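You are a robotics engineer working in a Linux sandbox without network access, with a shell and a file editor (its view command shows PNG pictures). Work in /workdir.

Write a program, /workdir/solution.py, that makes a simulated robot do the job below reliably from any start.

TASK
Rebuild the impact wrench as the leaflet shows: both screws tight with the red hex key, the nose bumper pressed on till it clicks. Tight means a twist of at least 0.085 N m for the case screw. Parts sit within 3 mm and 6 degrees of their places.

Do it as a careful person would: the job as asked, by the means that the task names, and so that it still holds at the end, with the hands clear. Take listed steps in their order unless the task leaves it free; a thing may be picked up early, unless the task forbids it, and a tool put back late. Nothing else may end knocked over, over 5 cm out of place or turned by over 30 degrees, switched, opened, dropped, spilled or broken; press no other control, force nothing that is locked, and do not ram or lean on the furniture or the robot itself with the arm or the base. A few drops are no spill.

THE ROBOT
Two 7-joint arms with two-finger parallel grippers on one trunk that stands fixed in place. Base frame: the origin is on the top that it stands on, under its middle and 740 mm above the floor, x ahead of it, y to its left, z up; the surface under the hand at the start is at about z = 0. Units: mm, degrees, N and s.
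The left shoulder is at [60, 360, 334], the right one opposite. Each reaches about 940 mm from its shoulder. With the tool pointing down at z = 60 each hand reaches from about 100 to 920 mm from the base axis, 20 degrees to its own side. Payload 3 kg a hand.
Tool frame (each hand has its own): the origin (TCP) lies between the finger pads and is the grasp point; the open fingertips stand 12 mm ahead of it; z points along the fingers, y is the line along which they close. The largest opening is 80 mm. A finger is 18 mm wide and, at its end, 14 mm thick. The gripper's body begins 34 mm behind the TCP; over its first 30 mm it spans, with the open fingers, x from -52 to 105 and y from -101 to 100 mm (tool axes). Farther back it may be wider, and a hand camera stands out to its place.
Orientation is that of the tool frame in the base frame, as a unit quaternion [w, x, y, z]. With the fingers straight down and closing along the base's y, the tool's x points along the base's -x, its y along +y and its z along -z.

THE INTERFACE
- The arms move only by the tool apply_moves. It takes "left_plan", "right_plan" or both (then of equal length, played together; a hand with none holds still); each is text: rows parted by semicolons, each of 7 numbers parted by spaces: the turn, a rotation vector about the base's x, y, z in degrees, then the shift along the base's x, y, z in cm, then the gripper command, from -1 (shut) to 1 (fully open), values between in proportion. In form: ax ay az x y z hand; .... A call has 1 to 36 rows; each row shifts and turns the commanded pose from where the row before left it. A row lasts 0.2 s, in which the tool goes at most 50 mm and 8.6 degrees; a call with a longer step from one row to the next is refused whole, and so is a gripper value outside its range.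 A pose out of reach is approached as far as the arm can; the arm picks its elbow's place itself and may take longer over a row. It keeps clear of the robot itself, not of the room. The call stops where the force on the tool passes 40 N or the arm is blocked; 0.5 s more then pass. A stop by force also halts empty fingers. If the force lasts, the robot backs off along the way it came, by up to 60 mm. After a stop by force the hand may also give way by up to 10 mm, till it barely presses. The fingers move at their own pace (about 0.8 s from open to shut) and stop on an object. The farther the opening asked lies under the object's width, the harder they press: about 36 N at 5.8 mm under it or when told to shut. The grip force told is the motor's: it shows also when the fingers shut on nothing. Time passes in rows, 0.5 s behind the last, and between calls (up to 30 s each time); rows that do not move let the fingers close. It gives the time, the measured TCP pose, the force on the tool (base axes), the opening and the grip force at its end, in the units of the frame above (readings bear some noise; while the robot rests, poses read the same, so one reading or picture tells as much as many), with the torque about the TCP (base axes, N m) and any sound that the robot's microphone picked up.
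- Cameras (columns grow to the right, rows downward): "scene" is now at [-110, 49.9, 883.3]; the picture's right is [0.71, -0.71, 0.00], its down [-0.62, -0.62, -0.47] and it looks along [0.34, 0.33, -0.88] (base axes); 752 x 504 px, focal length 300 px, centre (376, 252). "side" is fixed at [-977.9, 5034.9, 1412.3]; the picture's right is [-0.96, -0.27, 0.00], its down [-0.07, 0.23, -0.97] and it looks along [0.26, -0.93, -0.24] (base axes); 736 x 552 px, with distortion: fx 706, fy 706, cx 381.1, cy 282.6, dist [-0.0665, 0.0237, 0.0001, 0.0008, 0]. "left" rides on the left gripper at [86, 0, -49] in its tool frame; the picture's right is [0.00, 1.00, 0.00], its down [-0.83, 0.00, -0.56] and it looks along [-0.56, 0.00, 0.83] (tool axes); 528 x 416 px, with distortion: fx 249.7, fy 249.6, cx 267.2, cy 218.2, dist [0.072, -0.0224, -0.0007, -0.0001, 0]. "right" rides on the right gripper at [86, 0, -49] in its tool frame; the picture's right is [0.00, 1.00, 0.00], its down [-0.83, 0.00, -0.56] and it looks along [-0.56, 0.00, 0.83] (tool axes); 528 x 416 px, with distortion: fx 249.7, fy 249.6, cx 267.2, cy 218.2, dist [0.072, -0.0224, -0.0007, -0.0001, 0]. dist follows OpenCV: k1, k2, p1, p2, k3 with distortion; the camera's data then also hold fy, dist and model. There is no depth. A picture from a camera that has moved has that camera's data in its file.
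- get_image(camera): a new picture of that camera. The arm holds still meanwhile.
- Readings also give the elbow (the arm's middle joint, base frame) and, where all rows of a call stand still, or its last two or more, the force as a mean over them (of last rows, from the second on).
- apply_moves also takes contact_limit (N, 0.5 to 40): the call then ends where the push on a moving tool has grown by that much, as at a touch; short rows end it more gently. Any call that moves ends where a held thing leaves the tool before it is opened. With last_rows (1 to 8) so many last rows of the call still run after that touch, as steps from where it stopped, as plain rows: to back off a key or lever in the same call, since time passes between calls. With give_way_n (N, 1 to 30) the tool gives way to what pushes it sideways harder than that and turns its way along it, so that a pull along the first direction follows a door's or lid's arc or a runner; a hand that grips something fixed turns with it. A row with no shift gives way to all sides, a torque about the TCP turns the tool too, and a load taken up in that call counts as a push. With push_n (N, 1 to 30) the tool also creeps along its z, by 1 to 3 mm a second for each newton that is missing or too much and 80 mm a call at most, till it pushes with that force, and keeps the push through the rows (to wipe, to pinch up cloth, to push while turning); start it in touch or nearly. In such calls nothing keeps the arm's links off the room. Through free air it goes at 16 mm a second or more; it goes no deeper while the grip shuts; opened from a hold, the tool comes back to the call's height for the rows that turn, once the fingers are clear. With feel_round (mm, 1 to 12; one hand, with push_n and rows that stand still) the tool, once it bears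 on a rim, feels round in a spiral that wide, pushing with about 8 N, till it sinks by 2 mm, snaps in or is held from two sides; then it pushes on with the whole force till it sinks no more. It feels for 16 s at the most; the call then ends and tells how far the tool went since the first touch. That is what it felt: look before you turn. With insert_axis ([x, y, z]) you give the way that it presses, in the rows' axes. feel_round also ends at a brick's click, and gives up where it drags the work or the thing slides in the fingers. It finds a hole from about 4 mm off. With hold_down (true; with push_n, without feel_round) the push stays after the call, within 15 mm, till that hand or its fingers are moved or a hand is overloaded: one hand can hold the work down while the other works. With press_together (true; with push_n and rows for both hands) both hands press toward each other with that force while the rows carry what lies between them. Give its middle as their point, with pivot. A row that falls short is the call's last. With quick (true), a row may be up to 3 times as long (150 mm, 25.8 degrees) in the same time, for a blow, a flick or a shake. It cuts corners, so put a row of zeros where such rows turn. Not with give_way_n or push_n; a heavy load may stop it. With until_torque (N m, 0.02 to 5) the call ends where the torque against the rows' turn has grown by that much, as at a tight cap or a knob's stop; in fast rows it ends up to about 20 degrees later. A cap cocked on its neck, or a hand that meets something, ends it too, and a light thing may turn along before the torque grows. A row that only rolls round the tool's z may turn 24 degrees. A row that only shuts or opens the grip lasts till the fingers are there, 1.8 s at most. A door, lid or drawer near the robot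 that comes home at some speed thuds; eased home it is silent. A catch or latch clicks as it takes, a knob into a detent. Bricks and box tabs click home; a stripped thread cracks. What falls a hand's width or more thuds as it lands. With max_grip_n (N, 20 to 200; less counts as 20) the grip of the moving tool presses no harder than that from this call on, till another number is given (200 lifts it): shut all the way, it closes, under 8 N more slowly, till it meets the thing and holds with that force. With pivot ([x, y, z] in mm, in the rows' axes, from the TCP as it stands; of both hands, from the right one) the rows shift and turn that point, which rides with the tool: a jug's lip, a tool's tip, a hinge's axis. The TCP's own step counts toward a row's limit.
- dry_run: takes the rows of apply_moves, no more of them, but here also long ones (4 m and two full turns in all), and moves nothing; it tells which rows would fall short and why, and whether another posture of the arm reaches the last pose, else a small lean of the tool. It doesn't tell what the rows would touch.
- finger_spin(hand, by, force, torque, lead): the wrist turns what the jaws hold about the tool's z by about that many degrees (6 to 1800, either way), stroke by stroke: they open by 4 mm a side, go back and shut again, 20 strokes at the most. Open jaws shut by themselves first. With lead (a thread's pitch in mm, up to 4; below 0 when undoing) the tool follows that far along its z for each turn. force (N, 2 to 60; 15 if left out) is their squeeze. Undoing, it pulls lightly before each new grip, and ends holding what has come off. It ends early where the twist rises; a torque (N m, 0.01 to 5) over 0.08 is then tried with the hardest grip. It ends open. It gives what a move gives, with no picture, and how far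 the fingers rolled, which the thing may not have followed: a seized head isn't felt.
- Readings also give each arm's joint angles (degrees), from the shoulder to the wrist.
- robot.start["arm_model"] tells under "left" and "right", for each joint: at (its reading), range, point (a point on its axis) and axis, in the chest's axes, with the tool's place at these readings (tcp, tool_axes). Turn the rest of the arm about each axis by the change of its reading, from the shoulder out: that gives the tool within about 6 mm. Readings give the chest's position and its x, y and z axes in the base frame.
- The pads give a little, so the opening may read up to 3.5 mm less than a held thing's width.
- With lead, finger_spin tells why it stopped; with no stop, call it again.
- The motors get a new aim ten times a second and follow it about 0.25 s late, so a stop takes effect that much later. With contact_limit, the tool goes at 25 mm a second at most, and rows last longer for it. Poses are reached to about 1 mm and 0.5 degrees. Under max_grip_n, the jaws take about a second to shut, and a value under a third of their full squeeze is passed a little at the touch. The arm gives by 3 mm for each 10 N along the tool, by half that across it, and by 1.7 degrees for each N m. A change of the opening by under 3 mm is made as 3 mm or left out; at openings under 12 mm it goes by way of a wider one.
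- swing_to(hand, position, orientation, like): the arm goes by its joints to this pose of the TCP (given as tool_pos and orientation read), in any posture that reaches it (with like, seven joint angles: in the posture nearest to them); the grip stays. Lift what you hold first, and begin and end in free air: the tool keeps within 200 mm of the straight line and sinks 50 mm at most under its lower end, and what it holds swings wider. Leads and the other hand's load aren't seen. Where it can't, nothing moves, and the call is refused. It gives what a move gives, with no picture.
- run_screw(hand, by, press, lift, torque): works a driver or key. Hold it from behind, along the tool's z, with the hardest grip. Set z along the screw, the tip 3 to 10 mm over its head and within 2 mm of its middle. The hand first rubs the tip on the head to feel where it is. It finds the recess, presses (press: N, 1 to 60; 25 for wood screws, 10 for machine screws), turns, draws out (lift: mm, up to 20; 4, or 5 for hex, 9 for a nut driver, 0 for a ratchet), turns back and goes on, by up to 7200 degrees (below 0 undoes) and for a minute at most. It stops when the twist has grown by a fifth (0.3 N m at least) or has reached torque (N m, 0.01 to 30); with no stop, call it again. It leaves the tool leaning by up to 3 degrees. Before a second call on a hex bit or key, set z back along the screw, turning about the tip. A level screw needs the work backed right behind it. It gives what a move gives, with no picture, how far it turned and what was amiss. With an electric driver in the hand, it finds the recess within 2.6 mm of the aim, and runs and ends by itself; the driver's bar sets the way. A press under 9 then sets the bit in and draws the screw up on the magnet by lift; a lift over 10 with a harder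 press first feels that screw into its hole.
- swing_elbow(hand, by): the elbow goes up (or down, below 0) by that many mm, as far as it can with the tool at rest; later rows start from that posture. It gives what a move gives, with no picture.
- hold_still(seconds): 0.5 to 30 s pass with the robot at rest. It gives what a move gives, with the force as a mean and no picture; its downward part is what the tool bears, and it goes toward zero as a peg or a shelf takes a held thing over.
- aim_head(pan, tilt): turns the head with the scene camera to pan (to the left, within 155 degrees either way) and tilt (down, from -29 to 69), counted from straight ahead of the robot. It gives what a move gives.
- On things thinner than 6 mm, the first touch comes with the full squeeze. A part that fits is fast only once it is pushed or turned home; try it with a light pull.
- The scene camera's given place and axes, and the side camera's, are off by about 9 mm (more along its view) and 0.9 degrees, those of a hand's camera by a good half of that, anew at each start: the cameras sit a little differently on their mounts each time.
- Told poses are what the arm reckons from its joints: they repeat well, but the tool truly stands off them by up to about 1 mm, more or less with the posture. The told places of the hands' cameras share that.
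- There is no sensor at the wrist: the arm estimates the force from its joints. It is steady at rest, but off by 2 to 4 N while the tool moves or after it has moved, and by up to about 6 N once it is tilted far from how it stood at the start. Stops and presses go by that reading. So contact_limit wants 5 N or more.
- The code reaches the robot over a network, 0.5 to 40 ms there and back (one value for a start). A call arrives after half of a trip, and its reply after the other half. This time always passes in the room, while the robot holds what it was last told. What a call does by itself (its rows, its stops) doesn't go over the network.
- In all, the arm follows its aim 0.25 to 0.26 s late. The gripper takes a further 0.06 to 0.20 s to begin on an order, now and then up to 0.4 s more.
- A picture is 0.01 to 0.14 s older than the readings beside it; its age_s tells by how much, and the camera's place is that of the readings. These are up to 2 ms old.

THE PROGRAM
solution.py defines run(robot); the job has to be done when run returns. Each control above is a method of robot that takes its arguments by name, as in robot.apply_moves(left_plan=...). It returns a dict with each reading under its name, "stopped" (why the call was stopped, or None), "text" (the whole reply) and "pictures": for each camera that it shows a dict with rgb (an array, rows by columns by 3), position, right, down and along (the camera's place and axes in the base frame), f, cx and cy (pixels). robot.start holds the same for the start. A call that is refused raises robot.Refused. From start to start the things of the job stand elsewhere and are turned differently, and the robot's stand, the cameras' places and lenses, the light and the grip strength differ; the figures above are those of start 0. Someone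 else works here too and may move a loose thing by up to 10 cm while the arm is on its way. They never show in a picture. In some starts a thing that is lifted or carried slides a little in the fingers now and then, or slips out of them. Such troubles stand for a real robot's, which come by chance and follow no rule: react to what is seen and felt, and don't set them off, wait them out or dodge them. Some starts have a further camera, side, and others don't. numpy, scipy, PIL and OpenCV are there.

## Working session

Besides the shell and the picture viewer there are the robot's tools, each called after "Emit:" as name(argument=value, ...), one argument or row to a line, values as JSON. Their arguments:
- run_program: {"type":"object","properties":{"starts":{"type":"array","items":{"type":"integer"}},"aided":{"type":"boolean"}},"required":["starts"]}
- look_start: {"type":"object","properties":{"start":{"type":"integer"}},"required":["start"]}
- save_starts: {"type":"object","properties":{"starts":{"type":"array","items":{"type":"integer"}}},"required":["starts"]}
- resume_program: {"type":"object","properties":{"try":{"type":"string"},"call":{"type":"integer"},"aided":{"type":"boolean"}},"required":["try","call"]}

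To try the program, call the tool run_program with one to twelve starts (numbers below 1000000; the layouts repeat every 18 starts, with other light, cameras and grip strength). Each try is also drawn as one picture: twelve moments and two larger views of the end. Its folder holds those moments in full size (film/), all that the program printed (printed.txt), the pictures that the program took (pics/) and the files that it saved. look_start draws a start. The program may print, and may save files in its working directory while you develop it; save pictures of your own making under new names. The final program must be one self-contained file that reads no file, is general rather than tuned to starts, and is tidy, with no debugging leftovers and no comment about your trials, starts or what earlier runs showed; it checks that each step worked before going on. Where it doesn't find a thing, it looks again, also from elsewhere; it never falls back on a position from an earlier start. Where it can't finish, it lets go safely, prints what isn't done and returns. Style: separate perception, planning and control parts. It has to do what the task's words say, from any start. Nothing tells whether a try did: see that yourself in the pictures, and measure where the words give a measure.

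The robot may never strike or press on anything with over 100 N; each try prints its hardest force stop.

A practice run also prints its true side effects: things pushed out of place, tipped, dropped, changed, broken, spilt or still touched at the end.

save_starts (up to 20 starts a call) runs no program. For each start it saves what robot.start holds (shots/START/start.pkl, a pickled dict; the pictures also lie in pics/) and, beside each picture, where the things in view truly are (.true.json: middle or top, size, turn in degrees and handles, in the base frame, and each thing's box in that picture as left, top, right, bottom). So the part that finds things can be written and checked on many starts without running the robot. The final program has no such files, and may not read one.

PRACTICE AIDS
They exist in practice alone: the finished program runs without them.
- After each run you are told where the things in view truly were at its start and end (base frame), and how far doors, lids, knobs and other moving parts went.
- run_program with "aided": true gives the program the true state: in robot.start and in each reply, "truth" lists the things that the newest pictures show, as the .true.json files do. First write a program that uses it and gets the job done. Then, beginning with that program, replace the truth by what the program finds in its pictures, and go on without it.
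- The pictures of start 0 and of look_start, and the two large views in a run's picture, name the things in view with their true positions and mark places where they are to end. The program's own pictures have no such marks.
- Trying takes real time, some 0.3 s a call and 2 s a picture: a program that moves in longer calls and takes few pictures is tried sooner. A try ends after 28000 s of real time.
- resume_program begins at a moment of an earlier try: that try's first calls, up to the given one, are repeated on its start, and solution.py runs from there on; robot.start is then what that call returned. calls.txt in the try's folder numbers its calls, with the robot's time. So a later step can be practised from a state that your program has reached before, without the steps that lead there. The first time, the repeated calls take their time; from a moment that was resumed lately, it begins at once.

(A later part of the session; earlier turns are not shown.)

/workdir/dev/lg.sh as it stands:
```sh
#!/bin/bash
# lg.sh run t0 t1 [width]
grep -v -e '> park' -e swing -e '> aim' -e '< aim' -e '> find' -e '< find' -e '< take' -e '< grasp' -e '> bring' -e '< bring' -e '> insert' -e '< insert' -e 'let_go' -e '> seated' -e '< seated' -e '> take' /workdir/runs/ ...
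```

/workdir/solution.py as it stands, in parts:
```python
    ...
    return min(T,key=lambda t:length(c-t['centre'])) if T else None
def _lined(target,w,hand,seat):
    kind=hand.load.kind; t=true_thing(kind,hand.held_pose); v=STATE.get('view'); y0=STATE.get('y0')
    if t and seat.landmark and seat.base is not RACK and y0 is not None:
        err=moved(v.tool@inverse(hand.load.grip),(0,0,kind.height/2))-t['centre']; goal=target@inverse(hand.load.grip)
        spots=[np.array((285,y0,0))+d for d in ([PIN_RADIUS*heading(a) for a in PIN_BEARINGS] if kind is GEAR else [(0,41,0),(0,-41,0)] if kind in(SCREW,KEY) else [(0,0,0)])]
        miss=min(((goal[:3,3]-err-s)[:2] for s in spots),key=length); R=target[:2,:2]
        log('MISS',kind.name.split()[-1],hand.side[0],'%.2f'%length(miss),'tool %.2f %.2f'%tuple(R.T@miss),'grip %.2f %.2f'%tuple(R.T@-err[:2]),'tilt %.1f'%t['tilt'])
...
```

Emit:
run_program(
  starts=[41,44,45,46],
  aided=true,
)

```text
start 41: the program crashed; ended at 578 s after 431 calls; force stops 0; side effects: wrench key is still touched; picture: runs/029_start41/film.png
truly, at the start (base frame, mm): planet gear middle [347.0, -264.0, 5.0], turned -118.0 degrees; ring gear spindle middle [387.0, 24.0, 34.0], turned 171.0 degrees; spring seat middle [164.0, -22.0, 6.0], turned -73.0 degrees; hammer spring middle [171.0, 251.0, 11.0], turned 80.0 degrees; striking hammer middle [179.0, 139.0, 13.0], turned -146.0 degrees; square drive anvil middle [411.0, 97.0, 25.0], turned 143.0 degrees; thrust washer middle [290.0, -225.0, 14.0], turned -90.0 degrees; hammer case middle [419.0, -265.0, 46.0], turned 82.0 degrees; nose bumper middle [100.0, -226.0, 6.0], turned 10.0 degrees; red hex key middle [225.0, -410.0, 62.0], turned 0.0 degrees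; leaflet middle [657.0, -159.0, 133.0], turned -96.0 degrees
truly, at the end (base frame, mm): ring gear spindle middle [285.0, -99.0, 104.0], turned 172.0 degrees; hammer spring middle [285.0, -100.0, 100.0], turned 130.0 degrees; striking hammer middle [285.0, -100.0, 125.0], turned 95.0 degrees; square drive anvil middle [285.0, -100.0, 155.0], turned 90.0 degrees; hammer case middle [285.0, -100.0, 116.0], turned 90.0 degrees; case screw middle [285.0, -59.0, 105.0], turned -55.0 degrees; case screw middle [285.0, -141.0, 105.0], turned 119.0 degrees; nose bumper middle [100.0, -226.0, 6.0], turned 10.0 degrees; red hex key middle [285.0, -58.0, 203.0], turned -61.0 degrees; leaflet middle [657.0, -159.0, 133.0], turned -96.0 degrees
t339 #253 Trouble the right arm cannot go that way: it found no way there; nothing moved
t501 #378 Trouble the grip is out of reach
t501 #378 Trouble the left arm has no free way
t501 #378 Trouble the left arm has no free way
Traceback (most recent call last):
  File "solution.py", line 1988, in run
    worker.persist(steps[0][1])
    ~~~~~~~~~~~~~~^^^^^^^^^^^^^
  File "solution.py", line 1961, in persist
    return step()
  File "solution.py", line 2016, in g
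    try: r=f(self,*a,**k)
           ~^^^^^^^^^^^^^
  File "solution.py", line 1919, in tighten
    self.line_up(hand, seat, goal)
    ~~~~~~~~~~~~^^^^^^^^^^^^^^^^^^
  File "solution.py", line 2059, in g
    r=f(*a,**k); after(r,*a,**k); return r
                 ~~~~~^^^^^^^^^^
TypeError: _lined() takes 4 positional arguments but 5 were given

start 44: the program crashed; ended at 711 s after 479 calls; force stops 1, the hardest at 54 N; side effects: wrench key is still touched; picture: runs/029_start44/film.png
truly, at the start (base frame, mm): planet gear middle [176.0, 58.0, 5.0], turned 53.0 degrees; planet gear middle [495.0, 120.0, 5.0], turned 45.0 degrees; planet gear middle [476.0, 302.0, 5.0], turned -18.0 degrees; ring gear spindle middle [186.0, 225.0, 34.0], turned -31.0 degrees; spring seat middle [264.0, 419.0, 6.0], turned 125.0 degrees; hammer spring middle [204.0, 332.0, 11.0], turned -144.0 degrees; striking hammer middle [379.0, 12.0, 13.0], turned -32.0 degrees; square drive anvil middle [185.0, 137.0, 25.0], turned 66.0 degrees; thrust washer middle [290.0, -25.0, 14.0], turned -90.0 degrees; hammer case middle [408.0, -295.0, 46.0], turned -101.0 degrees; nose bumper middle [387.0, -74.0, 6.0], turned -161.0 degrees; leaflet middle [653.0, -22.0, 133.0], turned -98.0 degrees; red hex key middle [225.0, -210.0, 62.0], turned 0.0 degrees
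truly, at the end (base frame, mm): square drive anvil middle [284.0, 100.0, 155.0], turned 93.0 degrees; hammer case middle [285.0, 101.0, 116.0], turned -90.0 degrees; case screw middle [285.0, 141.0, 105.0], turned 30.0 degrees; case screw middle [285.0, 59.0, 105.0], turned -100.0 degrees; nose bumper middle [387.0, -74.0, 6.0], turned -161.0 degrees; red hex key middle [285.0, 141.0, 204.0], turned 29.0 degrees; leaflet middle [653.0, -22.0, 133.0], turned -98.0 degrees
t341 #224 Gone the striking hammer does not stay where it is meant to be
t540 #357 Gone the hammer case does not stay where it is meant to be
t666 #448 Gone the red hex key does not stay where it is meant to be
Traceback (most recent call last):
  File "solution.py", line 1988, in run
    worker.persist(steps[0][1])
    ~~~~~~~~~~~~~~^^^^^^^^^^^^^
  File "solution.py", line 1961, in persist
    return step()
  File "solution.py", line 2016, in g
    try: r=f(self,*a,**k)
           ~^^^^^^^^^^^^^
  File "solution.py", line 1919, in tighten
    self.line_up(hand, seat, goal)
    ~~~~~~~~~~~~^^^^^^^^^^^^^^^^^^
  File "solution.py", line 2059, in g
    r=f(*a,**k); after(r,*a,**k); return r
                 ~~~~~^^^^^^^^^^
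TypeError: _lined() takes 4 positional arguments but 5 were given

start 45: the program crashed; ended at 651 s after 436 calls; force stops 0; side effects: wrench key is still touched; picture: runs/029_start45/film.png
truly, at the start (base frame, mm): planet gear middle [403.0, 47.0, 5.0], turned -4.0 degrees; planet gear middle [372.0, 221.0, 5.0], turned -35.0 degrees; planet gear middle [491.0, 53.0, 5.0], turned 37.0 degrees; ring gear spindle middle [149.0, -251.0, 34.0], turned -38.0 degrees; spring seat middle [166.0, 53.0, 6.0], turned 146.0 degrees; hammer spring middle [83.0, 73.0, 11.0], turned -110.0 degrees; striking hammer middle [262.0, 212.0, 13.0], turned -115.0 degrees; square drive anvil middle [158.0, 281.0, 25.0], turned 173.0 degrees; thrust washer middle [290.0, -225.0, 14.0], turned -90.0 degrees; hammer case middle [166.0, -116.0, 46.0], turned -122.0 degrees; nose bumper middle [412.0, -257.0, 6.0], turned 42.0 degrees; leaflet middle [663.0, -81.0, 133.0], turned -95.0 degrees; red hex key middle [225.0, -410.0, 62.0], turned 0.0 degrees
truly, at the end (base frame, mm): ring gear spindle middle [284.0, -101.0, 104.0], turned -138.0 degrees; hammer spring middle [284.0, -102.0, 100.0], turned -130.0 degrees; striking hammer middle [284.0, -102.0, 125.0], turned -81.0 degrees; square drive anvil middle [284.0, -101.0, 155.0], turned -89.0 degrees; thrust washer middle [284.0, -101.0, 140.0], turned -119.0 degrees; hammer case middle [284.0, -101.0, 116.0], turned -90.0 degrees; case screw middle [285.0, -59.0, 105.0], turned -60.0 degrees; case screw middle [285.0, -141.0, 105.0], turned 120.0 degrees; nose bumper middle [412.0, -257.0, 6.0], turned 42.0 degrees; red hex key middle [287.0, -64.0, 206.0], turned -61.0 degrees; leaflet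 middle [663.0, -81.0, 133.0], turned -95.0 degrees
t122 #72 Gone the planet gear does not stay where it is meant to be
t130 #77 Gone the planet gear does not stay where it is meant to be
Traceback (most recent call last):
  File "solution.py", line 1988, in run
    worker.persist(steps[0][1])
    ~~~~~~~~~~~~~~^^^^^^^^^^^^^
  File "solution.py", line 1961, in persist
    return step()
  File "solution.py", line 2016, in g
    try: r=f(self,*a,**k)
           ~^^^^^^^^^^^^^
  File "solution.py", line 1919, in tighten
    self.line_up(hand, seat, goal)
    ~~~~~~~~~~~~^^^^^^^^^^^^^^^^^^
  File "solution.py", line 2059, in g
    r=f(*a,**k); after(r,*a,**k); return r
                 ~~~~~^^^^^^^^^^
TypeError: _lined() takes 4 positional arguments but 5 were given

start 46: the program crashed; ended at 653 s after 432 calls; force stops 0; side effects: wrench key is still touched; picture: runs/029_start46/film.png
truly, at the start (base frame, mm): planet gear middle [143.0, 2.0, 5.0], turned -152.0 degrees; planet gear middle [345.0, -228.0, 5.0], turned 105.0 degrees; planet gear middle [192.0, -134.0, 5.0], turned -89.0 degrees; ring gear spindle middle [113.0, 147.0, 34.0], turned 54.0 degrees; spring seat middle [214.0, -33.0, 6.0], turned -40.0 degrees; hammer spring middle [306.0, 66.0, 11.0], turned -152.0 degrees; striking hammer middle [435.0, -234.0, 13.0], turned -138.0 degrees; square drive anvil middle [302.0, 139.0, 25.0], turned 22.0 degrees; thrust washer middle [290.0, -225.0, 14.0], turned -90.0 degrees; hammer case middle [401.0, 25.0, 46.0], turned -169.0 degrees; nose bumper middle [444.0, -373.0, 6.0], turned 79.0 degrees; red hex key middle [225.0, -410.0, 62.0], turned 0.0 degrees; leaflet middle [648.0, -82.0, 133.0], turned -81.0 degrees
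truly, at the end (base frame, mm): ring gear spindle middle [284.0, -100.0, 104.0], turned 55.0 degrees; spring seat middle [285.0, -101.0, 92.0], turned -145.0 degrees; hammer spring middle [284.0, -102.0, 100.0], turned 73.0 degrees; striking hammer middle [285.0, -101.0, 125.0], turned -60.0 degrees; square drive anvil middle [284.0, -100.0, 155.0], turned 119.0 degrees; thrust washer middle [284.0, -101.0, 140.0], turned -20.0 degrees; hammer case middle [283.0, -100.0, 116.0], turned -86.0 degrees; case screw middle [280.0, -58.0, 106.0], turned -55.0 degrees; case screw middle [285.0, -141.0, 105.0], turned 132.0 degrees; nose bumper middle [444.0, -373.0, 6.0], turned 79.0 degrees; red hex key middle [282.0, -60.0, 204.0], turned -57.0 degrees; leaflet middle [648.0, -82.0, 133.0], turned -81.0 degrees
t340 #231 Gone the square drive anvil does not stay where it is meant to be
t570 #379 Trouble the grip is out of reach
t570 #379 Trouble the left arm has no free way
t570 #379 Trouble the left arm has no free way
Traceback (most recent call last):
  File "solution.py", line 1988, in run
    worker.persist(steps[0][1])
    ~~~~~~~~~~~~~~^^^^^^^^^^^^^
  File "solution.py", line 1961, in persist
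    return step()
  File "solution.py", line 2016, in g
    try: r=f(self,*a,**k)
           ~^^^^^^^^^^^^^
  File "solution.py", line 1919, in tighten
    self.line_up(hand, seat, goal)
    ~~~~~~~~~~~~^^^^^^^^^^^^^^^^^^
  File "solution.py", line 2059, in g
    r=f(*a,**k); after(r,*a,**k); return r
                 ~~~~~^^^^^^^^^^
TypeError: _lined() takes 4 positional arguments but 5 were given
```

```bash
cd /workdir; sed -i 's/def _lined(target,w,hand,seat):/def _lined(target,w,hand,seat,*_):/' dev/trace.py; bash dev/lg.sh 029_start41 488 580 150 | cut -c1-170 | head -90
```

```text
 499.8 #374 l <231.1 -407.7 185.5 y179.5 t0.3> F [ 2.2 -0.3 1.3] gap 31.5 
 499.8 M red hex key m0.80 [-1.8 -1.8 0 0 0 0.6] err[ 0.9 0.2 -0.8] yaw0 tilt0
 500.7 #376 l <231.2 -407.6 183 y179.5 t0.3> F [1.3 0.4 1.2] gap 31.5 left hand out of reach, approached as far as the arm can: row 1 (row 1: the arm 
 500.7 M red hex key m0.81 [ 0 0.3 0 -0 0 -0.1] err[ 0.9 0.6 -0.8] yaw0 tilt0
 500.7 #378 dry left hand would fall short: row 1, 2 (row 1: the arm would meet the other arm; short by 35 mm and 0 degrees; no clear posture reaches 
 500.7 !! grasp Trouble('the grip is out of reach')
 500.7 > make_room key<225.9 -409.4 4 y0.1 t0> seat<284.1 -57.2 141 y90.9 t0> [Reach(left <231.7 -408 114 y179.6 t0> hover72 c137 q[-130 -75 -110 49 -
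 500.7 > grasp key<225.9 -409.4 4 y0.1 t0> Reach(right <232.6 -409.4 116.8 y0.1 t45> hover72 c103 q[ -5 -8 -3 156 -6 77 -4.])
 500.7 !! grasp Trouble('the left arm has no free way')
 500.7 > grasp key<225.9 -409.4 4 y0.1 t0> Reach(right <233.7 -409.4 117 y-179.9 t35> hover72 c103 q[ -14 -19 5 164 -4 70 -187.])
 500.7 !! grasp Trouble('the left arm has no free way')
 500.7 > grasp key<225.9 -409.4 4 y0.1 t0> Reach(right <230.5 -409.4 117 y0.1 t34> hover72 c104 q[-13 -21 4 165 -4 70 -7.])
 526.3 #387 r <270.6 -409.2 176.5 y-0.1 t33.8> F [1.3 0.5 3.2] gap 30.9 
 526.3 M red hex key m0.83 [-0.2 -0.4 0 0 0 -0.3] err[ 0.8 0.1 -0.8] yaw-0 tilt0
 527.4 #389 r <256.9 -409.7 156.1 y-0 t34.3> F [1.6 1.4 3.7] gap 30.9 
 527.4 M red hex key m0.90 [-0 -0.1 0 0 -0 0.3] err[ 0.8 0.1 -0.8] yaw0 tilt0
 530 #392 r <230.6 -410.2 117.6 y-0 t34.3> F [1.6 0.6 2.5] gap 30.9 {cl: 8} 
 531.1 #393 r <230.6 -410.2 117.6 y-0 t34.3> F [1.7 0.6 2.5] gap 15 
 532.6 #394 r <230.5 -410.4 164.5 y-0 t34.3> F [0.3 1 0 ] gap 15 
 534 #396 r <230.5 -409.9 233.8 y-0 t34.3> F [0.4 0.4 0.3] gap 15 
 534 > set_down right seat<284.1 -57.2 141 y90.9 t0>
 534 > put right seat<224.9 -283.5 4 y30.1 t0>
 537 grip m0.70 [-1 -0.2 -0.4 -0 0.3 0.2] err[ 1.5 1 -0.8] yaw0 tilt0
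 537 M fixture m0.75 [-0 -0.6 -0.3 -0 0 -0.1] <225.2 -409.1 -0.3 y0 t0>
 538.7 #400 r <228.7 -282.3 164.6 y30 t34.2> F [0.4 0.3 2.1] gap 15 
 538.7 grip m0.68 [-1.1 -0.2 -0.5 -0 0.2 0.2] err[ 1.6 0.9 -0.5] yaw-0 tilt0
 538.7 M fixture m0.70 [ 0.4 -0.8 -0.7 -0 0 0.2] <225.6 -409.3 -0.7 y0.3 t0>
 539.5 #402 r <228.6 -282.4 162.4 y30 t34.2> F [0.5 0.4 2.5] gap 15 
 545.2 #403 r <228.7 -281.9 117.7 y30.5 t34> F [0.1 0.4 3.5] gap 15 {cl: 6} : TOUCH
 546.3 #404 r <228.7 -281.9 117.7 y30.5 t34> F [0 0.4 3.4] gap 23.1 
 547.3 #405 r <228.4 -281.9 133 y30.5 t34> F [-0.3 0.1 1 ] gap 23.1 
 548.2 #407 r <227.8 -282.4 155.3 y30.5 t33.8> F [-0.4 -0.6 1.2] gap 23.1 
 548.2 M red hex key m0.85 [-0.8 -0.3 0 0 -0 0.3] err[-0.9 -0.5 -0.8] yaw-0 tilt0
 548.2 > grasp key<224.1 -284.5 4 y30.6 t0> Reach(left <224.1 -284.5 114 y-149.4 t0> hover72 c35 q[ 74 29 2 100 -1 51 -73.])
 563.3 #415 l <223.6 -284.6 185.9 y-149.6 t0.1> F [ 3.2 -0.9 0.7] gap 31.5 
 563.3 M red hex key m0.82 [ 0.6 1 0 -0 0 0.1] err[-0.2 0.4 -0.8] yaw-0 tilt0
 564.4 #417 l <225.2 -283.2 160.8 y-149.1 t0.2> F [ 1.3 -0.1 0.9] gap 31.5 
 564.4 M red hex key m0.81 [-0.1 -0 0 -0 0 -0.1] err[-0.3 0.4 -0.8] yaw-0 tilt0
 567 #420 l <225.5 -283.6 113.9 y-149.1 t0.2> F [ 1.9 -1 0.8] gap 31.5 {cl: 8} 
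 568.4 #421 l <225.6 -283.6 113.8 y-149.1 t0.4> F [ 2.1 -1.3 0.2] gap 15 
 569.9 #422 l <225.3 -283.8 161.1 y-149.1 t0.4> F [ 0.5 -1.1 -1.1] gap 15 
 571.2 #424 l <226.7 -283.1 229.7 y-149.1 t0.5> F [ 0.1 -1.2 0.6] gap 15 
 575.4 grip m0.74 [-0 0.6 0.1 0.1 -1.1 -0.7] err[-0.4 0.4 -0.5] yaw0 tilt0
 575.4 M hammer case m0.62 [ 0.5 -2 -0.6 -0 -0 -1.4] err[ 0.3 -0.2 -1.1] yaw-0 tilt0
 577.4 #429 l <285.4 -59.2 256.4 y119 t0.7> F [ 2.4 -0.7 2.6] gap 15 
 577.4 grip m0.71 [ 0.2 0.6 -0 0.1 -0.9 -0.6] err[ 0 -0.5 -0.6] yaw0 tilt1
 577.4 M hammer case m0.60 [ 0.4 -1.6 -0.4 -0 -0 -1.5] err[ 0.1 0.1 -0.9] yaw-1 tilt0
 578.4 #431 l <285.5 -59.2 254.8 y118.5 t0.7> F [ 2.7 -0.7 2.1] gap 15 
 578.4 !! tighten TypeError('_lined() takes 4 positional arguments but 5 were given')
```

```bash
cd /workdir; grep -h MISS runs/029*/log.txt | awk '{print $3,$5}' | sort | awk '{a[$1]=a[$1]" "$2} END{for(k in a) print k,a[k]}'; grep -n "stopped" runs/029_start44/log.txt | grep -v TOUCH | cut -c1-250
```

```text
spindle  0.24 0.32 0.96 1.13
washer  0.44 2.35 2.70 2.84
anvil  0.58 0.70 0.97 2.06
seat  0.26 0.50 0.66 1.22
gear  0.34 0.47 0.51 0.53 0.58 0.77 1.41 1.56 1.58 1.59 2.31 2.38
hammer  0.78 1.19 1.19 2.03
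case  0.17 1.21 1.25 1.26
spring  0.15 0.42 0.44 1.15
screw  0.19 0.43 0.62 1.30 2.38 2.72 3.35 4.28
373: 331.9      #215 apply r <288.3 99.8 128.1 y45.6 t0.4> F [-4.4  2.7 -2.4] gap 51.5 {'push_n': 10, 'feel_round': 3}  the right tool went since the first touch: [3.4, -0.7, -0.1] | stopped in row 3 (right hand): it sank and bears again, or is held 
482: 493.1      #313 apply r <285.1 99.6 156.8 y45.3 t0.3> F [-1.4  0.1 -0.7] gap 18.9 {'push_n': 10, 'feel_round': 3}  the right tool went since the first touch: [0.8, -0.7, -6.7] | stopped in row 3 (right hand): it sank and bears again, or is held 
555: 539.5        #357 apply r <406.2 -295.0 178.2 y124.5 t0.4> F [-2.   0.2 -2.7] gap 0.0   stopped in row 5 (right hand): the held thing left the tool
692: 652.6      #434 apply l <284.9 60.8 145.4 y-92.1 t0.5> F [-0.8  0.8 -0.5] gap 8.7 {'push_n': 10, 'feel_round': 3}  the left tool went since the first touch: [2.7, 0.3, 0.2] | stops so far: 1, the hardest at 54 N | stopped in row 3 (left hand): t
716: 666.2        #448 apply l <224.7 -211.1 160.9 y179.9 t0.1> F [ 0.7  0.4 -1.7] gap 0.0   stops so far: 1, the hardest at 54 N | stopped in row 5 (left hand): the held thing left the tool
```

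```bash
cd /workdir; for r in runs/029*; do echo $r; grep -h "camera " $r/log.txt | cut -c1-140; grep -h MISS $r/log.txt | awk '{printf "%s %s %s %s t(%s %s) g(%s %s)\n",$1,$3,$4,$5,$7,$8,$10,$11}' | awk '$4>1.4'; done
```

```text
runs/029_start41
  60.8      camera True [-1.   2.3  4.5 -0.2 -0.1 -0.3] <285.6 -99.3 70.0 y-0.1 t0.0>
  81.5      camera True [ 3.   0.9 -1.3  0.5 -0.2 -0.1] <284.5 -99.8 70.0 y0.2 t0.0>
108.5 gear l 1.41 t(1.41 -0.04) g(2.02 0.29)
134.6 gear l 1.58 t(1.58 0.08) g(0.52 0.37)
168.5 gear l 2.38 t(-2.19 0.46) g(-0.66 0.39)
304.2 hammer r 2.03 t(-1.84 -0.86) g(-1.37 -0.46)
runs/029_start44
  58.0      camera True [-0.5 -2.5  4.7  0.5 -0.1 -0.4] <284.5 99.7 70.0 y0.2 t0.0>
  76.0      camera True [ 2.8 -2.3  4.2  0.4  0.1  0.1] <284.5 99.6 70.0 y0.4 t0.0>
137.5 gear r 1.56 t(0.88 -1.22) g(0.63 -1.58)
167.4 gear r 1.59 t(0.94 -1.28) g(0.19 -1.51)
517.5 washer r 2.70 t(2.36 1.31) g(2.72 -0.42)
643.3 screw l 3.35 t(-0.45 -3.32) g(0.54 0.50)
runs/029_start45
  62.5      camera True [  1.2 -10.5   2.5   0.9   0.1  -0.2] <285.0 -99.8 70.0 y-0.4 t0.0>
  80.2      camera True [-2.9  1.4  2.9 -0.   0.2  0.3] <285.1 -100.2 70.0 y0.1 t0.0>
408.2 anvil r 2.06 t(-1.71 0.26) g(-1.08 0.11)
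463.6 washer l 2.35 t(-1.69 1.62) g(0.98 -0.02)
561.0 screw l 2.72 t(2.35 1.08) g(1.82 0.24)
runs/029_start46
  61.1      camera True [-2.4 -1.6  5.3  0.3  0.5  0.1] <285.6 -100.4 70.0 y0.0 t0.0>
  79.0      camera True [-0.3 -2.9  5.4 -0.2  0.6 -0. ] <285.0 -99.1 70.0 y0.4 t0.0>
160.5 gear l 2.31 t(-2.29 0.29) g(-1.53 0.48)
419.4 washer l 2.84 t(-2.20 -1.81) g(0.50 0.47)
498.0 screw l 4.28 t(0.45 -4.26) g(-1.24 0.34)
534.5 screw l 2.38 t(-1.10 -2.10) g(-0.34 -0.35)
```

```bash
cd /workdir; bash dev/lg.sh 029_start46 405 540 150 | cut -c1-160
```

```text
 405.1 #265 l <289.9 -225.7 132.1 y105 t0.2> F [ 0.6 -0.3 -0.6] gap 51.5 
 405.1 M thrust washer m0.74 [ 0.2 0.8 0 0 0 -0 ] err[ 0 0.3 -0.5] yaw0 tilt0
 407.2 #267 l <289.6 -224.7 60.3 y105 t0.3> F [ 0.8 -0.8 -0.7] gap 51.5 
 407.2 M thrust washer m0.72 [-0.3 0.7 0 0 0 -0 ] err[-0.3 1 -0.5] yaw0 tilt0
 409.4 #270 l <290.1 -223.3 20.8 y105 t0.3> F [-0.4 -0.3 1.6] gap 51.5 {cl: 8} 
 411.1 #271 l <289.8 -223.7 21.1 y105 t0.1> F [0.4 2.5 2.5] gap 34.5 
 411.8 #272 l <289.6 -223.5 29.4 y105 t0.1> F [ 0 -0.1 -1.4] gap 34.5 
 413.4 #274 l <289.8 -223.2 128.9 y105 t0.1> F [-0.5 -0.3 -0.6] gap 34.5 
 416.5 grip m0.67 [-0 -0.2 0.6 -0.2 -0.3 -0 ] err[-0.7 0.9 -0.5] yaw-0 tilt0
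 416.5 M square drive anvil m0.62 [-0.2 0.1 -0.2 0 -0 0.6] err[-0.3 0.1 0.3] yaw0 tilt0
 418.1 #279 l <283.3 -96.1 194.9 y150.8 t0.4> F [-0.5 0.6 -0.5] gap 34.5 
 418.1 grip m0.70 [ 0.2 -0.1 0.6 -0.1 -0.7 -0 ] err[-0.2 0.7 -0.1] yaw-0 tilt1
 418.1 M square drive anvil m0.59 [-0.2 0.3 -0.1 0 -0 0.6] err[-0.2 0.3 0.4] yaw0 tilt0
 419.4 #281 l <283.3 -96.2 194.5 y150.2 t0.5> F [-0.7 1.1 0.2] gap 34.5 
 419.4 MISS washer l 2.84 tool -2.20 -1.81 grip 0.50 0.47 tilt 1
 425.1 #282 l <282.7 -96.6 150.2 y150.2 t0.5> F [-0.2 0.8 4.9] gap 34.5 {cl: 6} 
 426.7 #283 l <282.6 -96.4 150.4 y150.2 t0.3> F [-0.7 -0.4 0.2] gap 44.5 
 427.6 #284 l <282.5 -96.4 163.7 y150.2 t0.5> F [ 0.4 0.9 -1.1] gap 44.5 
 428.8 #286 l <282.7 -96.2 217.4 y150.2 t0.5> F [0.2 0.5 0.3] gap 44.5 
 428.8 M thrust washer m0.78 [ 0.4 -0.6 0.8 0.2 0.6 0 ] err[ 0.2 -0.3 0.8] yaw-0 tilt0
 428.8 > fit hammer case seat<0 0 0 y90 t0>
 428.8 > grasp case<400.4 26.4 -0 y11.2 t0> Reach(left <400.4 26.4 92.5 y161.2 t0> hover65 c19 q[ 41 5 3 142 -1 33 -154.])
 433.6 #290 l <400.5 26.4 157.5 y161.1 t0.3> F [ 0.5 0 -0.3] gap 48.5 
 433.6 M hammer case m0.66 [ 0.7 -1 0 0 -0 -0.1] err[ 0 0.3 -0.5] yaw0 tilt0
 434.8 #292 l <401.1 25.2 132.5 y161.1 t0.5> F [ 0.6 0.9 -0.4] gap 48.5 
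 434.8 M hammer case m0.70 [-0.3 0.1 0 0 -0 0 ] err[-0.2 0.4 -0.5] yaw0 tilt0
 437.3 #295 l <401 25.7 92.7 y161.1 t0.3> F [-2 -0.4 -0.3] gap 48.5 {cl: 8} 
 438.5 #296 l <400.9 25.6 92.7 y161 t0.4> F [-1.7 -0.7 -1.8] gap 31.5 
 439.2 #297 l <400.7 26.1 97.5 y161.1 t0.3> F [-1 0.6 -1.6] gap 31.5 
 441 #299 l <401.1 26.1 213.3 y161.1 t0.3> F [ 1.6 -0.4 -2.7] gap 31.5 
 446.1 grip m0.72 [ 0.1 0.3 -0.1 -0.2 0 -0 ] err[-0.6 0.8 -0.2] yaw0 tilt0
 446.1 M fixture m0.78 [ 0.8 0.8 -0.2 -0 0 -0.3] <285.8 -98.3 69.8 y0.1 t0>
 447.4 #305 l <286 -98.4 277.4 y-120 t0.6> F [-0.2 -2.6 -2.3] gap 31.5 
 447.4 grip m0.73 [ 0.1 0.3 -0.1 -0.1 0 0 ] err[0.1 0.8 0.6] yaw0 tilt0
 447.4 M fixture m0.76 [ 1.3 0.3 -0.2 0 0 0.1] <286.3 -98.7 69.8 y0.5 t0>
 448.5 #307 l <286 -98.3 275.2 y-119.5 t0.6> F [-1.3 -0.2 -1.4] gap 31.5 
 448.5 MISS case l 1.25 tool 0.94 0.82 grip -0.80 0.31 tilt 0
 456.3 #308 l <285.8 -98.8 194.1 y-119.5 t0.6> F [-0.2 -0.2 0.1] gap 30.9 {cl: 6} 
 459.3 #309 l <285.9 -98 167.8 y-119.5 t0.6> F [ 0 0.3 -1.4] gap 30.9 {cl: 6} : TOUCH
 476.7 #310 l <283.1 -99.6 166.5 y-118 t0.1> F [ 1.4 -2.6 4.3] gap 31.1 {push: 10, feel: 3} went: [-2.6, -0.4, -1.1]
 478.2 #311 l <283.1 -99.5 166.6 y-118 t0.1> F [0.7 1.3 0.6] gap 40.1 
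 479.2 #312 l <281 -97.7 177.9 y-118.5 t0.5> F [ 1.2 1.4 -1 ] gap 40.1 
 480.1 #314 l <281.4 -97.1 217.5 y-118.5 t0.4> F [-0.2 0.6 0.3] gap 40.1 
 480.1 M hammer case m0.75 [-2.2 0.1 -0.3 0.3 -0.3 4.1] err[ 0.9 1.1 -0.8] yaw1 tilt0
 480.1 > fit case screw seat<41 0 -1 y-0 t0>
 480.1 > grasp screw<225.9 -285.9 4 y0 t0> Reach(left <227.4 -283.3 79 y-120 t0> hover72 c27 q[ 78 32 -3 100 2 47 -46.])
 483.6 #317 l <227.2 -283.3 151.2 y-120.1 t0.1> F [ 0.6 -1.4 -0.9] gap 26.2 
 483.6 M case screw m0.76 [-0.5 1.7 0 -0 -0 -0 ] err[ 0.4 0.9 -0.1] yaw0 tilt0
 484.7 #319 l <227.3 -282 125.8 y-120.1 t0.1> F [0.8 0.2 1 ] gap 26.2 
 484.7 M case screw m0.78 [-0.1 0.7 0 -0 -0 -0 ] err[ 0.2 1.5 -0.1] yaw0 tilt0
 487.4 #322 l <226.7 -280.2 78.4 y-120.1 t0.1> F [0.6 1.2 0.1] gap 26.2 {cl: 8} 
 488.8 #323 l <226.7 -280.2 78.6 y-120.1 t0.1> F [0.6 1.1 0.3] gap 8.3 
 490.3 #324 l <226.5 -279.8 125.8 y-120.1 t0.1> F [ 1.1 0.7 -0.3] gap 8.3 
 491.7 #326 l <227.2 -279.2 194.4 y-120.1 t0.1> F [ 0.2 -0.8 -2.4] gap 8.3 
 494.6 grip m0.75 [-0.2 0.1 -0.3 -0.5 -0.5 -0 ] err[0.2 0.8 0.7] yaw0 tilt1
 494.6 M hammer case m0.64 [-0.1 -0.2 -0.1 0 -0 0 ] err[ 1 1.2 -0.6] yaw1 tilt0
 496.9 #331 l <280.3 -54.2 208.6 y-85.4 t0.9> F [ 0.9 0.9 -1.2] gap 8.3 
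 496.9 grip m0.77 [-0.1 0.1 -0.3 -0.4 -0.5 -0 ] err[-0.4 1.2 0.4] yaw0 tilt0
 496.9 M hammer case m0.71 [-0.5 0.1 -0.4 0 -0 0.1] err[ 0.6 1.4 -0.9] yaw1 tilt0
 498 #333 l <280.1 -54.4 206.2 y-85.4 t1> F [0.5 2.1 0.8] gap 8.3 
 498 MISS screw l 4.28 tool 0.45 -4.26 grip -1.24 0.34 tilt 1
 505.1 #334 l <280.2 -54.3 144.3 y-85.5 t1> F [ 0 -1.2 -0.1] gap 8.3 {cl: 6} : TOUCH
 506.3 #335 l <280.2 -54.3 144.2 y-85.5 t1> F [ 0 -1.2 -0.4] gap 18.4 
 507.2 #336 l <280.2 -54.1 159.1 y-85.4 t1> F [ 1 -0.3 -0.3] gap 18.4 
 508.4 #338 l <280.1 -53.4 217.3 y-85.4 t0.8> F [1.1 0.5 0.2] gap 18.4 
 508.4 M case screw m0.68 [ 0 -0.1 0.1 0.1 -0.1 -0 ] err[ 0.2 0.2 -1 ] yaw0 tilt0
 508.4 > fit case screw seat<-41 0 -1 y-0 t0>
 508.4 > grasp screw<226.5 -333.3 4 y-0 t0> Reach(left <230 -329.2 80.8 y-130 t14> hover72 c73 q[ 68 35 6 98 13 40 -67.])
 514.1 M case screw m0.54 [-2 -0.3 0 0 -0 -0 ] err[-0.5 1.4 -0.1] yaw0 tilt0
 519.3 #343 l <241.1 -315.3 150.8 y-130 t14.3> F [-0.4 0.7 -0.9] gap 26.4 
 519.3 M case screw m0.82 [ 1.1 -0.3 -0 -0 -0 0 ] err[ 0.6 1.1 -0.1] yaw0 tilt0
 520.4 #345 l <236.4 -321.9 126.4 y-130.1 t13.6> F [0.4 0.1 0.3] gap 26.4 
 520.4 M case screw m0.79 [ 0 0.1 0 -0 -0 -0 ] err[ 0.6 1.3 -0.1] yaw0 tilt0
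 523.1 #348 l <229.7 -329.9 80.8 y-130 t13.8> F [ 1.3 -1.7 1.2] gap 26.4 {cl: 8} 
 524.2 #349 l <229.6 -329.8 80.3 y-130 t13.8> F [ 0.5 -1.6 1.4] gap 8.5 
 525.8 #350 l <229.5 -329.4 126.6 y-130.1 t13.6> F [-0.7 0 0.3] gap 8.5 
 527.2 #352 l <229.9 -328.9 195.7 y-130.1 t13.6> F [0.9 1.4 0.2] gap 8.5 
 531.1 grip m0.76 [-0.1 -0.3 -0.1 0.5 -0.3 0 ] err[0 0.1 1.1] yaw0 tilt1
 531.1 M hammer case m0.70 [-0.5 -0.5 -0.1 0 -0 0.1] err[ 0.6 0.9 -0.6] yaw1 tilt0
 533.4 #356 l <286.7 -145.9 210.7 y94.5 t13.4> F [-1.3 -0.6 0.4] gap 8.5 
 533.4 grip m0.72 [-0 -0.3 -0.1 0.4 -0.1 0 ] err[-0.3 -0.4 0.9] yaw-0 tilt1
 533.4 M hammer case m0.67 [-0.9 -0.6 0.4 0 -0 0.2] err[ 0.3 0.8 -0.1] yaw1 tilt0
 534.5 #358 l <287 -146 208.3 y94.5 t13.4> F [ 1.1 -0.1 -0.8] gap 8.5 
 534.5 MISS screw l 2.38 tool -1.10 -2.10 grip -0.34 -0.35 tilt 1
```

```bash
cd /workdir; bash dev/lg.sh 029_start46 285 404 150 | grep -v "M fixture" | cut -c1-160
```

```text
 287.9 grip m0.44 [ 0.4 0.1 -0.4 0 -0.1 0 ] err[-0.1 1 -0.3] yaw-0 tilt0
 289.1 #187 l <284.3 -99 162.5 y150.5 t0.4> F [ 0.7 0.9 -1.2] gap 31.5 
 289.1 grip m0.43 [ 0.3 0.1 -0.4 -0 -0.1 0 ] err[-0.4 0.6 0 ] yaw-0 tilt0
 290 #189 l <284.1 -99.1 160.3 y150.5 t0.4> F [ 0.9 -0.6 0.4] gap 31.5 
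 290 MISS spring l 0.44 tool 0.44 -0.01 grip 0.62 0.29 tilt 0
 296.5 #190 l <284.4 -100 108.9 y150.5 t0.4> F [-0.2 1.9 -0.8] gap 31.5 {cl: 6} : TOUCH
 297.6 #191 l <284.4 -99.9 108.8 y150.5 t0.4> F [-0.2 2.1 -1.2] gap 41.5 
 298.6 #192 l <284.4 -99.8 123.5 y150.5 t0.1> F [-0.7 0.8 -1.4] gap 41.5 
 299.8 #194 l <284.4 -100 175 y150.5 t0> F [-0.7 1.7 -2 ] gap 41.5 
 299.8 M hammer spring m0.68 [-0.2 -0.4 0.1 0.3 -0.1 0 ] err[-0.2 0.9 -0.7] yaw-0 tilt0
 299.8 > fit striking hammer seat<0 0 41 y90 t0>
 299.8 > grasp hammer<432.9 -231.9 0 y43.1 t0> Reach(left <432.9 -231.9 15 y-136.9 t0> hover117 c19 q[ 58 40 0 91 -0 50 -79.])
 304.4 #197 l <432.9 -232 131.9 y-136.9 t0.1> F [-0.7 -0.6 1.8] gap 68.3 
 304.4 M striking hammer m0.60 [ 2.4 -1.3 -0 0 -0 0.3] err[0.3 0.8 0.5] yaw1 tilt0
 306.6 #199 l <435.6 -233.2 55 y-136.9 t0.1> F [-0.9 -0.2 -0.9] gap 68.3 
 306.6 M striking hammer m0.40 [-0.7 0.3 -0 0 -0 -1.7] err[-0.4 1 0.5] yaw-0 tilt0
 309.1 #202 l <434.9 -232.7 15.9 y-137.9 t0.3> F [-0.8 -1.4 -0.6] gap 68.3 {cl: 8} 
 310.8 #203 l <434.9 -232.6 15.9 y-138.3 t0.1> F [ 0.8 -0.9 -0.4] gap 51.9 
 311.5 #204 l <434.5 -232 19.7 y-138.4 t0.1> F [-0.1 1.7 -3.3] gap 51.9 
 313.3 #206 l <434.4 -232 136.3 y-138.3 t0.3> F [-0.1 1.7 -4.3] gap 51.9 
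 316.3 grip m0.48 [ 0.4 -0.1 0.2 -0 0.1 -0.4] err[-0.2 1 -0.1] yaw-0 tilt0
 317.4 #211 l <285.3 -98.3 158.5 y-89.2 t0.5> F [-0.5 -1.8 -2.4] gap 51.9 
 317.4 grip m0.49 [ 0.5 -0.1 0.2 -0 0.1 -0.2] err[-0.8 0.9 -0.1] yaw-0 tilt1
 318.3 #213 l <285.2 -98.1 157.5 y-89.7 t0.5> F [ 0.9 -0.9 -4.3] gap 51.9 
 318.3 MISS hammer l 1.19 tool 0.33 1.15 grip -0.93 0.78 tilt 1
 323 #214 l <285.6 -98.4 127.2 y-89.7 t0> F [-0.7 1.2 -1.6] gap 51.9 {cl: 6} : TOUCH
 324.2 #215 l <285.6 -98.5 127.2 y-89.7 t0> F [-0.6 1.1 1.1] gap 59.8 
 325.1 #216 l <285.5 -98.6 142.4 y-89.7 t0> F [-1.5 1.6 -0.3] gap 59.8 
 326.1 #218 l <285.4 -97.8 174.6 y-89.7 t0> F [ 0.6 0.1 -0.5] gap 59.8 
 326.1 M striking hammer m0.65 [ 0.2 0.1 0.4 -0.2 -0.5 1.7] err[-0.5 0.4 -0.1] yaw1 tilt0
 326.1 > fit square drive anvil seat<0 0 61 y90 t0>
 326.1 > grasp anvil<299.9 140.5 0 y19.8 t0> Reach(left <299.9 140.5 26 y-100.2 t0> hover106 c32 q[ 42 -13 1 170 0 23 -58.])
 332.4 #222 l <299.9 140.8 131.9 y-100.1 t0> F [ 0.1 -0.4 -1.3] gap 34.9 
 332.4 M square drive anvil m0.73 [ 1.4 -1.3 -0 0 -0 2.3] err[-0.7 0.2 -0.5] yaw0 tilt0
 334.3 #224 l <301.2 139.2 73 y-97.9 t0.1> F [-0.5 -0.3 1.4] gap 34.9 
 334.3 M square drive anvil m0.68 [-0.1 -0.4 -0 -0 0 0.1] err[-0.8 -0.2 -0.5] yaw0 tilt0
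 337.1 #227 l <301.4 138.9 26.2 y-98 t0.1> F [-1.3 1.5 -0.7] gap 34.9 {cl: 8} 
 338.2 #228 l <301.4 138.9 26.2 y-98 t0.1> F [-1.1 1 0.6] gap 18.4 
 338.9 #229 l <301.4 138.9 30.6 y-98 t0.1> F [-1.2 0.4 -2.2] gap 18.4 
 340.1 #231 l <300.5 139.7 91.8 y-98 t0.1> F [-0.9 -1 -1.4] gap 0 : the held thing left the tool
 340.1 !! grasp Gone('the square drive anvil does not stay where it is meant to be')
 340.1 !! take Gone('the square drive anvil does not stay where it is meant to be')
 340.1 !! fit Gone('the square drive anvil does not stay where it is meant to be')
 341.3 #233 l <300.4 140.2 142 y-98 t0.1> F [ 0.3 0.2 -0.5] gap 0 
 341.3 > search <300.5 139.7 91.8 y-98 t0.1>
 345.6 #235 l <344.1 140 251.1 y0.1 t34.1> F [-1.5 -1.6 0.4] gap 80.1 
 345.6 STOCK + anvil<300.4 140.7 0 y26.1 t0> err[-1.6 1.7 -0.5] yaw0 tilt0
 345.6 > fit square drive anvil seat<0 0 61 y90 t0>
 345.6 > grasp anvil<300.4 140.7 0 y26.1 t0> Reach(left <300.4 140.7 26 y-63.9 t0> hover106 c33 q[ 41 -13 1 170 1 23 -22.])
 353 #238 l <300.1 140.6 131.9 y-63.8 t0.2> F [-0.5 0.1 -0.5] gap 34 
 353 M square drive anvil m0.71 [ 0.9 -1.5 0 0 -0 0.1] err[-0.7 0.3 -0.5] yaw0 tilt0
 356.1 #240 l <301.5 139.2 73.2 y-63.8 t0.1> F [ 0 -0.1 -0.3] gap 34 
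 356.1 M square drive anvil m0.67 [ 0.2 -0.8 0 0 -0 0.1] err[-0.5 -0.6 -0.5] yaw0 tilt0
 358.8 #243 l <301.8 138.9 26 y-63.8 t0.1> F [-0.5 1 0.9] gap 34 {cl: 8} 
 359.9 #244 l <301.8 138.9 26 y-63.8 t0> F [ 0.7 1.4 -1.2] gap 18.7 
 360.7 #245 l <301.7 138.8 30.6 y-63.8 t0> F [ 0.4 -2.2 -1.3] gap 18.7 
 362.4 #247 l <301.2 139 146.5 y-63.8 t0.1> F [-0.7 0.5 -2.8] gap 18.7 
 366.4 grip m0.45 [ 0.1 -0.1 -0.2 -0.1 -0.2 -0.2] err[0.2 0.6 1.1] yaw1 tilt0
 367.6 #252 l <284 -98.6 170 y0.3 t0> F [ 0.1 1.7 -0.9] gap 18.5 
 367.6 grip m0.52 [ 0.1 -0 -0.2 -0.1 -0.3 -0.1] err[0.2 0.4 1 ] yaw1 tilt0
 368.6 #254 l <283.8 -98.6 167.9 y0.3 t0.5> F [ 0.3 -0.6 -2.6] gap 18.5 
 368.6 MISS anvil l 0.97 tool 0.63 0.73 grip 0.21 -0.36 tilt 1
 371 #255 l <285.1 -99 161.5 y-0.2 t0.5> F [1.6 1.9 0.6] gap 18.5 {cl: 6} : TOUCH
 388.5 #256 l <284 -96.8 157.2 y-0.3 t0.5> F [-4.1 -2.2 5.2] gap 18.5 {push: 10, feel: 3} went: [-0.2, 2.1, 0.1]
 390.1 #257 l <284 -96.9 157.1 y-0.3 t0.5> F [-0.6 0.5 -0.9] gap 26.5 
 391 #258 l <285.4 -95.3 169.1 y0.3 t0.6> F [ 1.2 1.6 -1.5] gap 26.5 
 392.2 #260 l <285.2 -95.1 216.4 y0.3 t0.6> F [ 0 -0.2 0 ] gap 26.5 
 392.2 M square drive anvil m0.66 [-0.6 1.9 0.3 0.3 -0.2 -0.5] err[-0.1 -0.1 0.8] yaw-0 tilt0
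 392.2 > fit thrust washer seat<0 0 11 y-0 t0>
 392.2 > grasp washer<289.8 -225.5 12 y0 t0> Reach(left <289.8 -225.5 20.5 y105 t0> hover111 c102 q[ 82 30 -14 109 10 42 -193.])
```

```bash
cd /workdir; cat dev/depth.py; for r in runs/02[6-9]*; do echo $r; awk '/MISS case/{p=1} p{print} /> let_go/{p=0}' $r/log.txt | grep -e MISS -e apply | sed -e "s/'contact_limit'/cl/; s/  */ /g; s/'push_n'/push/; s/'feel_round'/feel/; s/the [a-z]* tool went since the first touch/went/; s/stopped in row [0-9]* ([a-z]* hand)//; s/apply //" | cut -c1-150; done
```

```text
import re,sys,glob,collections
D=collections.defaultdict(list)
for r in sorted(sum((glob.glob('/workdir/runs/%s*'%a) for a in sys.argv[1:]),[])):
    kind=None; tgt=None; mode=None
    for l in open(r+'/log.txt'):
        m=re.search(r'> (fit|put|tighten|press_bumper) ?(.*?) ?(seat<|$)',l)
        if m: mode=m.group(1); kind=m.group(2).split()[-1] if mode=='fit' else mode[:5]
        m=re.search(r'< aim <\S+ \S+ (\S+) y\S+ t(\S+)>',l)
        if m: tgt=float(m.group(1)); tilt=float(m.group(2))
        m=re.search(r"apply (\w) <\S+ \S+ (\S+) .*(contact_limit': 6|feel_round)",l)
        if m and tgt:
            d='%.1f'%(float(m.group(2))-tgt)
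            if m.group(3)[0]=='c': D[kind].append(r[-2:]+m.group(1)+('L' if tilt>6 else '')+':'+d)
            else: D[kind][-1]+='>'+d
for k,v in D.items(): print(k,*v)
runs/026_start36
runs/027_start37
runs/027_start38
runs/028_start41
 435.9 MISS case l 1.20 tool 1.17 -0.24 grip 0.83 0.01 tilt 0.0
 443.6 #345 l <284.7 -100.1 221.2 y179.9 t0.0> F [ 0.8 -1.4 0.2] gap 31.8 {cl: 6} 
 451.3 #346 l <284.9 -99.9 167.2 y179.9 t0.0> F [ 2.1 -0.5 -0.6] gap 31.8 {cl: 6} 
 453.1 #347 l <284.7 -100.4 162.4 y179.9 t0.0> F [ 1.7 -0.8 -1.2] gap 31.8 {cl: 6} : TOUCH
runs/028_start44
runs/028_start45
 550.2 MISS case l 1.26 tool 1.19 -0.42 grip 0.30 -0.59 tilt 0.0
 557.9 #353 l <285.5 -100.0 220.9 y179.9 t0.6> F [-0.7 1.2 -1.2] gap 31.7 {cl: 6} 
 565.6 #354 l <284.9 -100.3 166.8 y179.9 t0.6> F [-0.5 1.5 -1.2] gap 31.7 {cl: 6} 
 567.3 #355 l <285.0 -100.5 162.1 y179.9 t0.6> F [ 0. 1. -2.] gap 31.7 {cl: 6} : TOUCH
runs/028_start46
runs/028_start49
 417.7 MISS case r 0.60 tool 0.10 0.60 grip -0.45 0.25 tilt 0.0
 425.4 #320 r <286.0 -100.9 221.5 y135.5 t0.1> F [-1.7 -0.3 -1.1] gap 31.7 {cl: 6} 
 433.1 #321 r <285.9 -101.1 167.7 y135.5 t0.1> F [-1.2 0.3 -3.2] gap 31.7 {cl: 6} 
 434.9 #322 r <285.8 -101.0 162.3 y135.5 t0.1> F [-1.5 -1.1 -1.8] gap 31.7 {cl: 6} : TOUCH
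runs/028_start51
 380.1 MISS case l 0.73 tool 0.52 -0.51 grip 1.06 -0.01 tilt 0.0
 387.8 #291 l <284.8 -99.2 221.9 y150.5 t0.5> F [ 0.6 -1.6 -2.2] gap 31.5 {cl: 6} 
 395.5 #292 l <284.4 -99.6 167.9 y150.5 t0.5> F [-0.7 0.3 -2.6] gap 31.5 {cl: 6} 
 397.4 #293 l <283.9 -99.4 162.1 y150.5 t0.5> F [ 0. 0.6 -2.3] gap 31.5 {cl: 6} : TOUCH
runs/029_start41
 398.2 MISS case l 0.17 tool 0.09 -0.15 grip -1.48 -0.23 tilt 0.0
 405.9 #303 l <284.5 -97.5 193.2 y-74.9 t0.4> F [ 0. -1. 0.2] gap 31.5 {cl: 6} 
 409.7 #304 l <284.4 -97.8 162.1 y-74.9 t0.4> F [0.6 0.1 1.3] gap 31.5 {cl: 6} : TOUCH
runs/029_start44
 564.7 MISS case r 1.26 tool 1.25 0.10 grip -0.48 0.25 tilt 0.0
 572.4 #379 r <285.7 98.7 193.3 y104.8 t0.5> F [-0.4 1.4 -3.3] gap 31.3 {cl: 6} 
 576.4 #380 r <285.0 98.1 162.6 y104.8 t0.5> F [-1. 0.2 -2.2] gap 31.3 {cl: 6} : TOUCH
runs/029_start45
 491.5 MISS case l 1.21 tool -0.74 -0.95 grip -0.84 -0.84 tilt 0.0
 499.2 #323 l <285.2 -101.5 193.4 y-89.7 t0.6> F [ 0.4 -0.3 -3.1] gap 31.7 {cl: 6} 
 503.1 #324 l <284.5 -101.6 162.8 y-89.7 t0.6> F [-0.3 -0.7 0. ] gap 31.7 {cl: 6} : TOUCH
runs/029_start46
 448.5 MISS case l 1.25 tool 0.94 0.82 grip -0.80 0.31 tilt 0.0
 456.3 #308 l <285.8 -98.8 194.1 y-119.5 t0.6> F [-0.2 -0.2 0.1] gap 30.9 {cl: 6} 
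 459.3 #309 l <285.9 -98.0 167.8 y-119.5 t0.6> F [ 0. 0.3 -1.4] gap 30.9 {cl: 6} : TOUCH
 476.7 #310 l <283.1 -99.6 166.5 y-118.0 t0.1> F [ 1.4 -2.6 4.3] gap 31.1 {push: 10, feel: 3} went: [-2.6, -0.4, -1.1]
```

```bash
cd /workdir; ls runs/029_start46 | grep -v pkl; ls runs/029_start46 | grep -A3 -B3 "03[01]._"; ls *.png dev/*.png 2>/dev/null; ls start0/pics; cat start0/pics/000_scene.json | head -c 600
```

```text
calls.txt
film
film.png
log.txt
pics
printed.txt
solution.py
0287_seated.pkl
0291_find_case.pkl
0293_find_case.pkl
0304_aim_case.pkl
0306_aim_case.pkl
0315_seated.pkl
0318_find_screw.pkl
0320_find_screw.pkl
0330_aim_screw.pkl
0332_aim_screw.pkl
m.png
m0.png
m1.png
m2.png
000_left.json
000_left.png
000_right.json
000_right.png
000_scene.json
000_scene.png
000_side.json
000_side.png
{"position": [-110.0, 49.9, 883.3], "right": [0.7058, -0.7084, 0.0], "down": [-0.624, -0.6217, -0.4733], "along": [0.3353, 0.3341, -0.8809], "f": 299.5, "cx": 376.0, "cy": 252.0, "age_s": 0.043}
```

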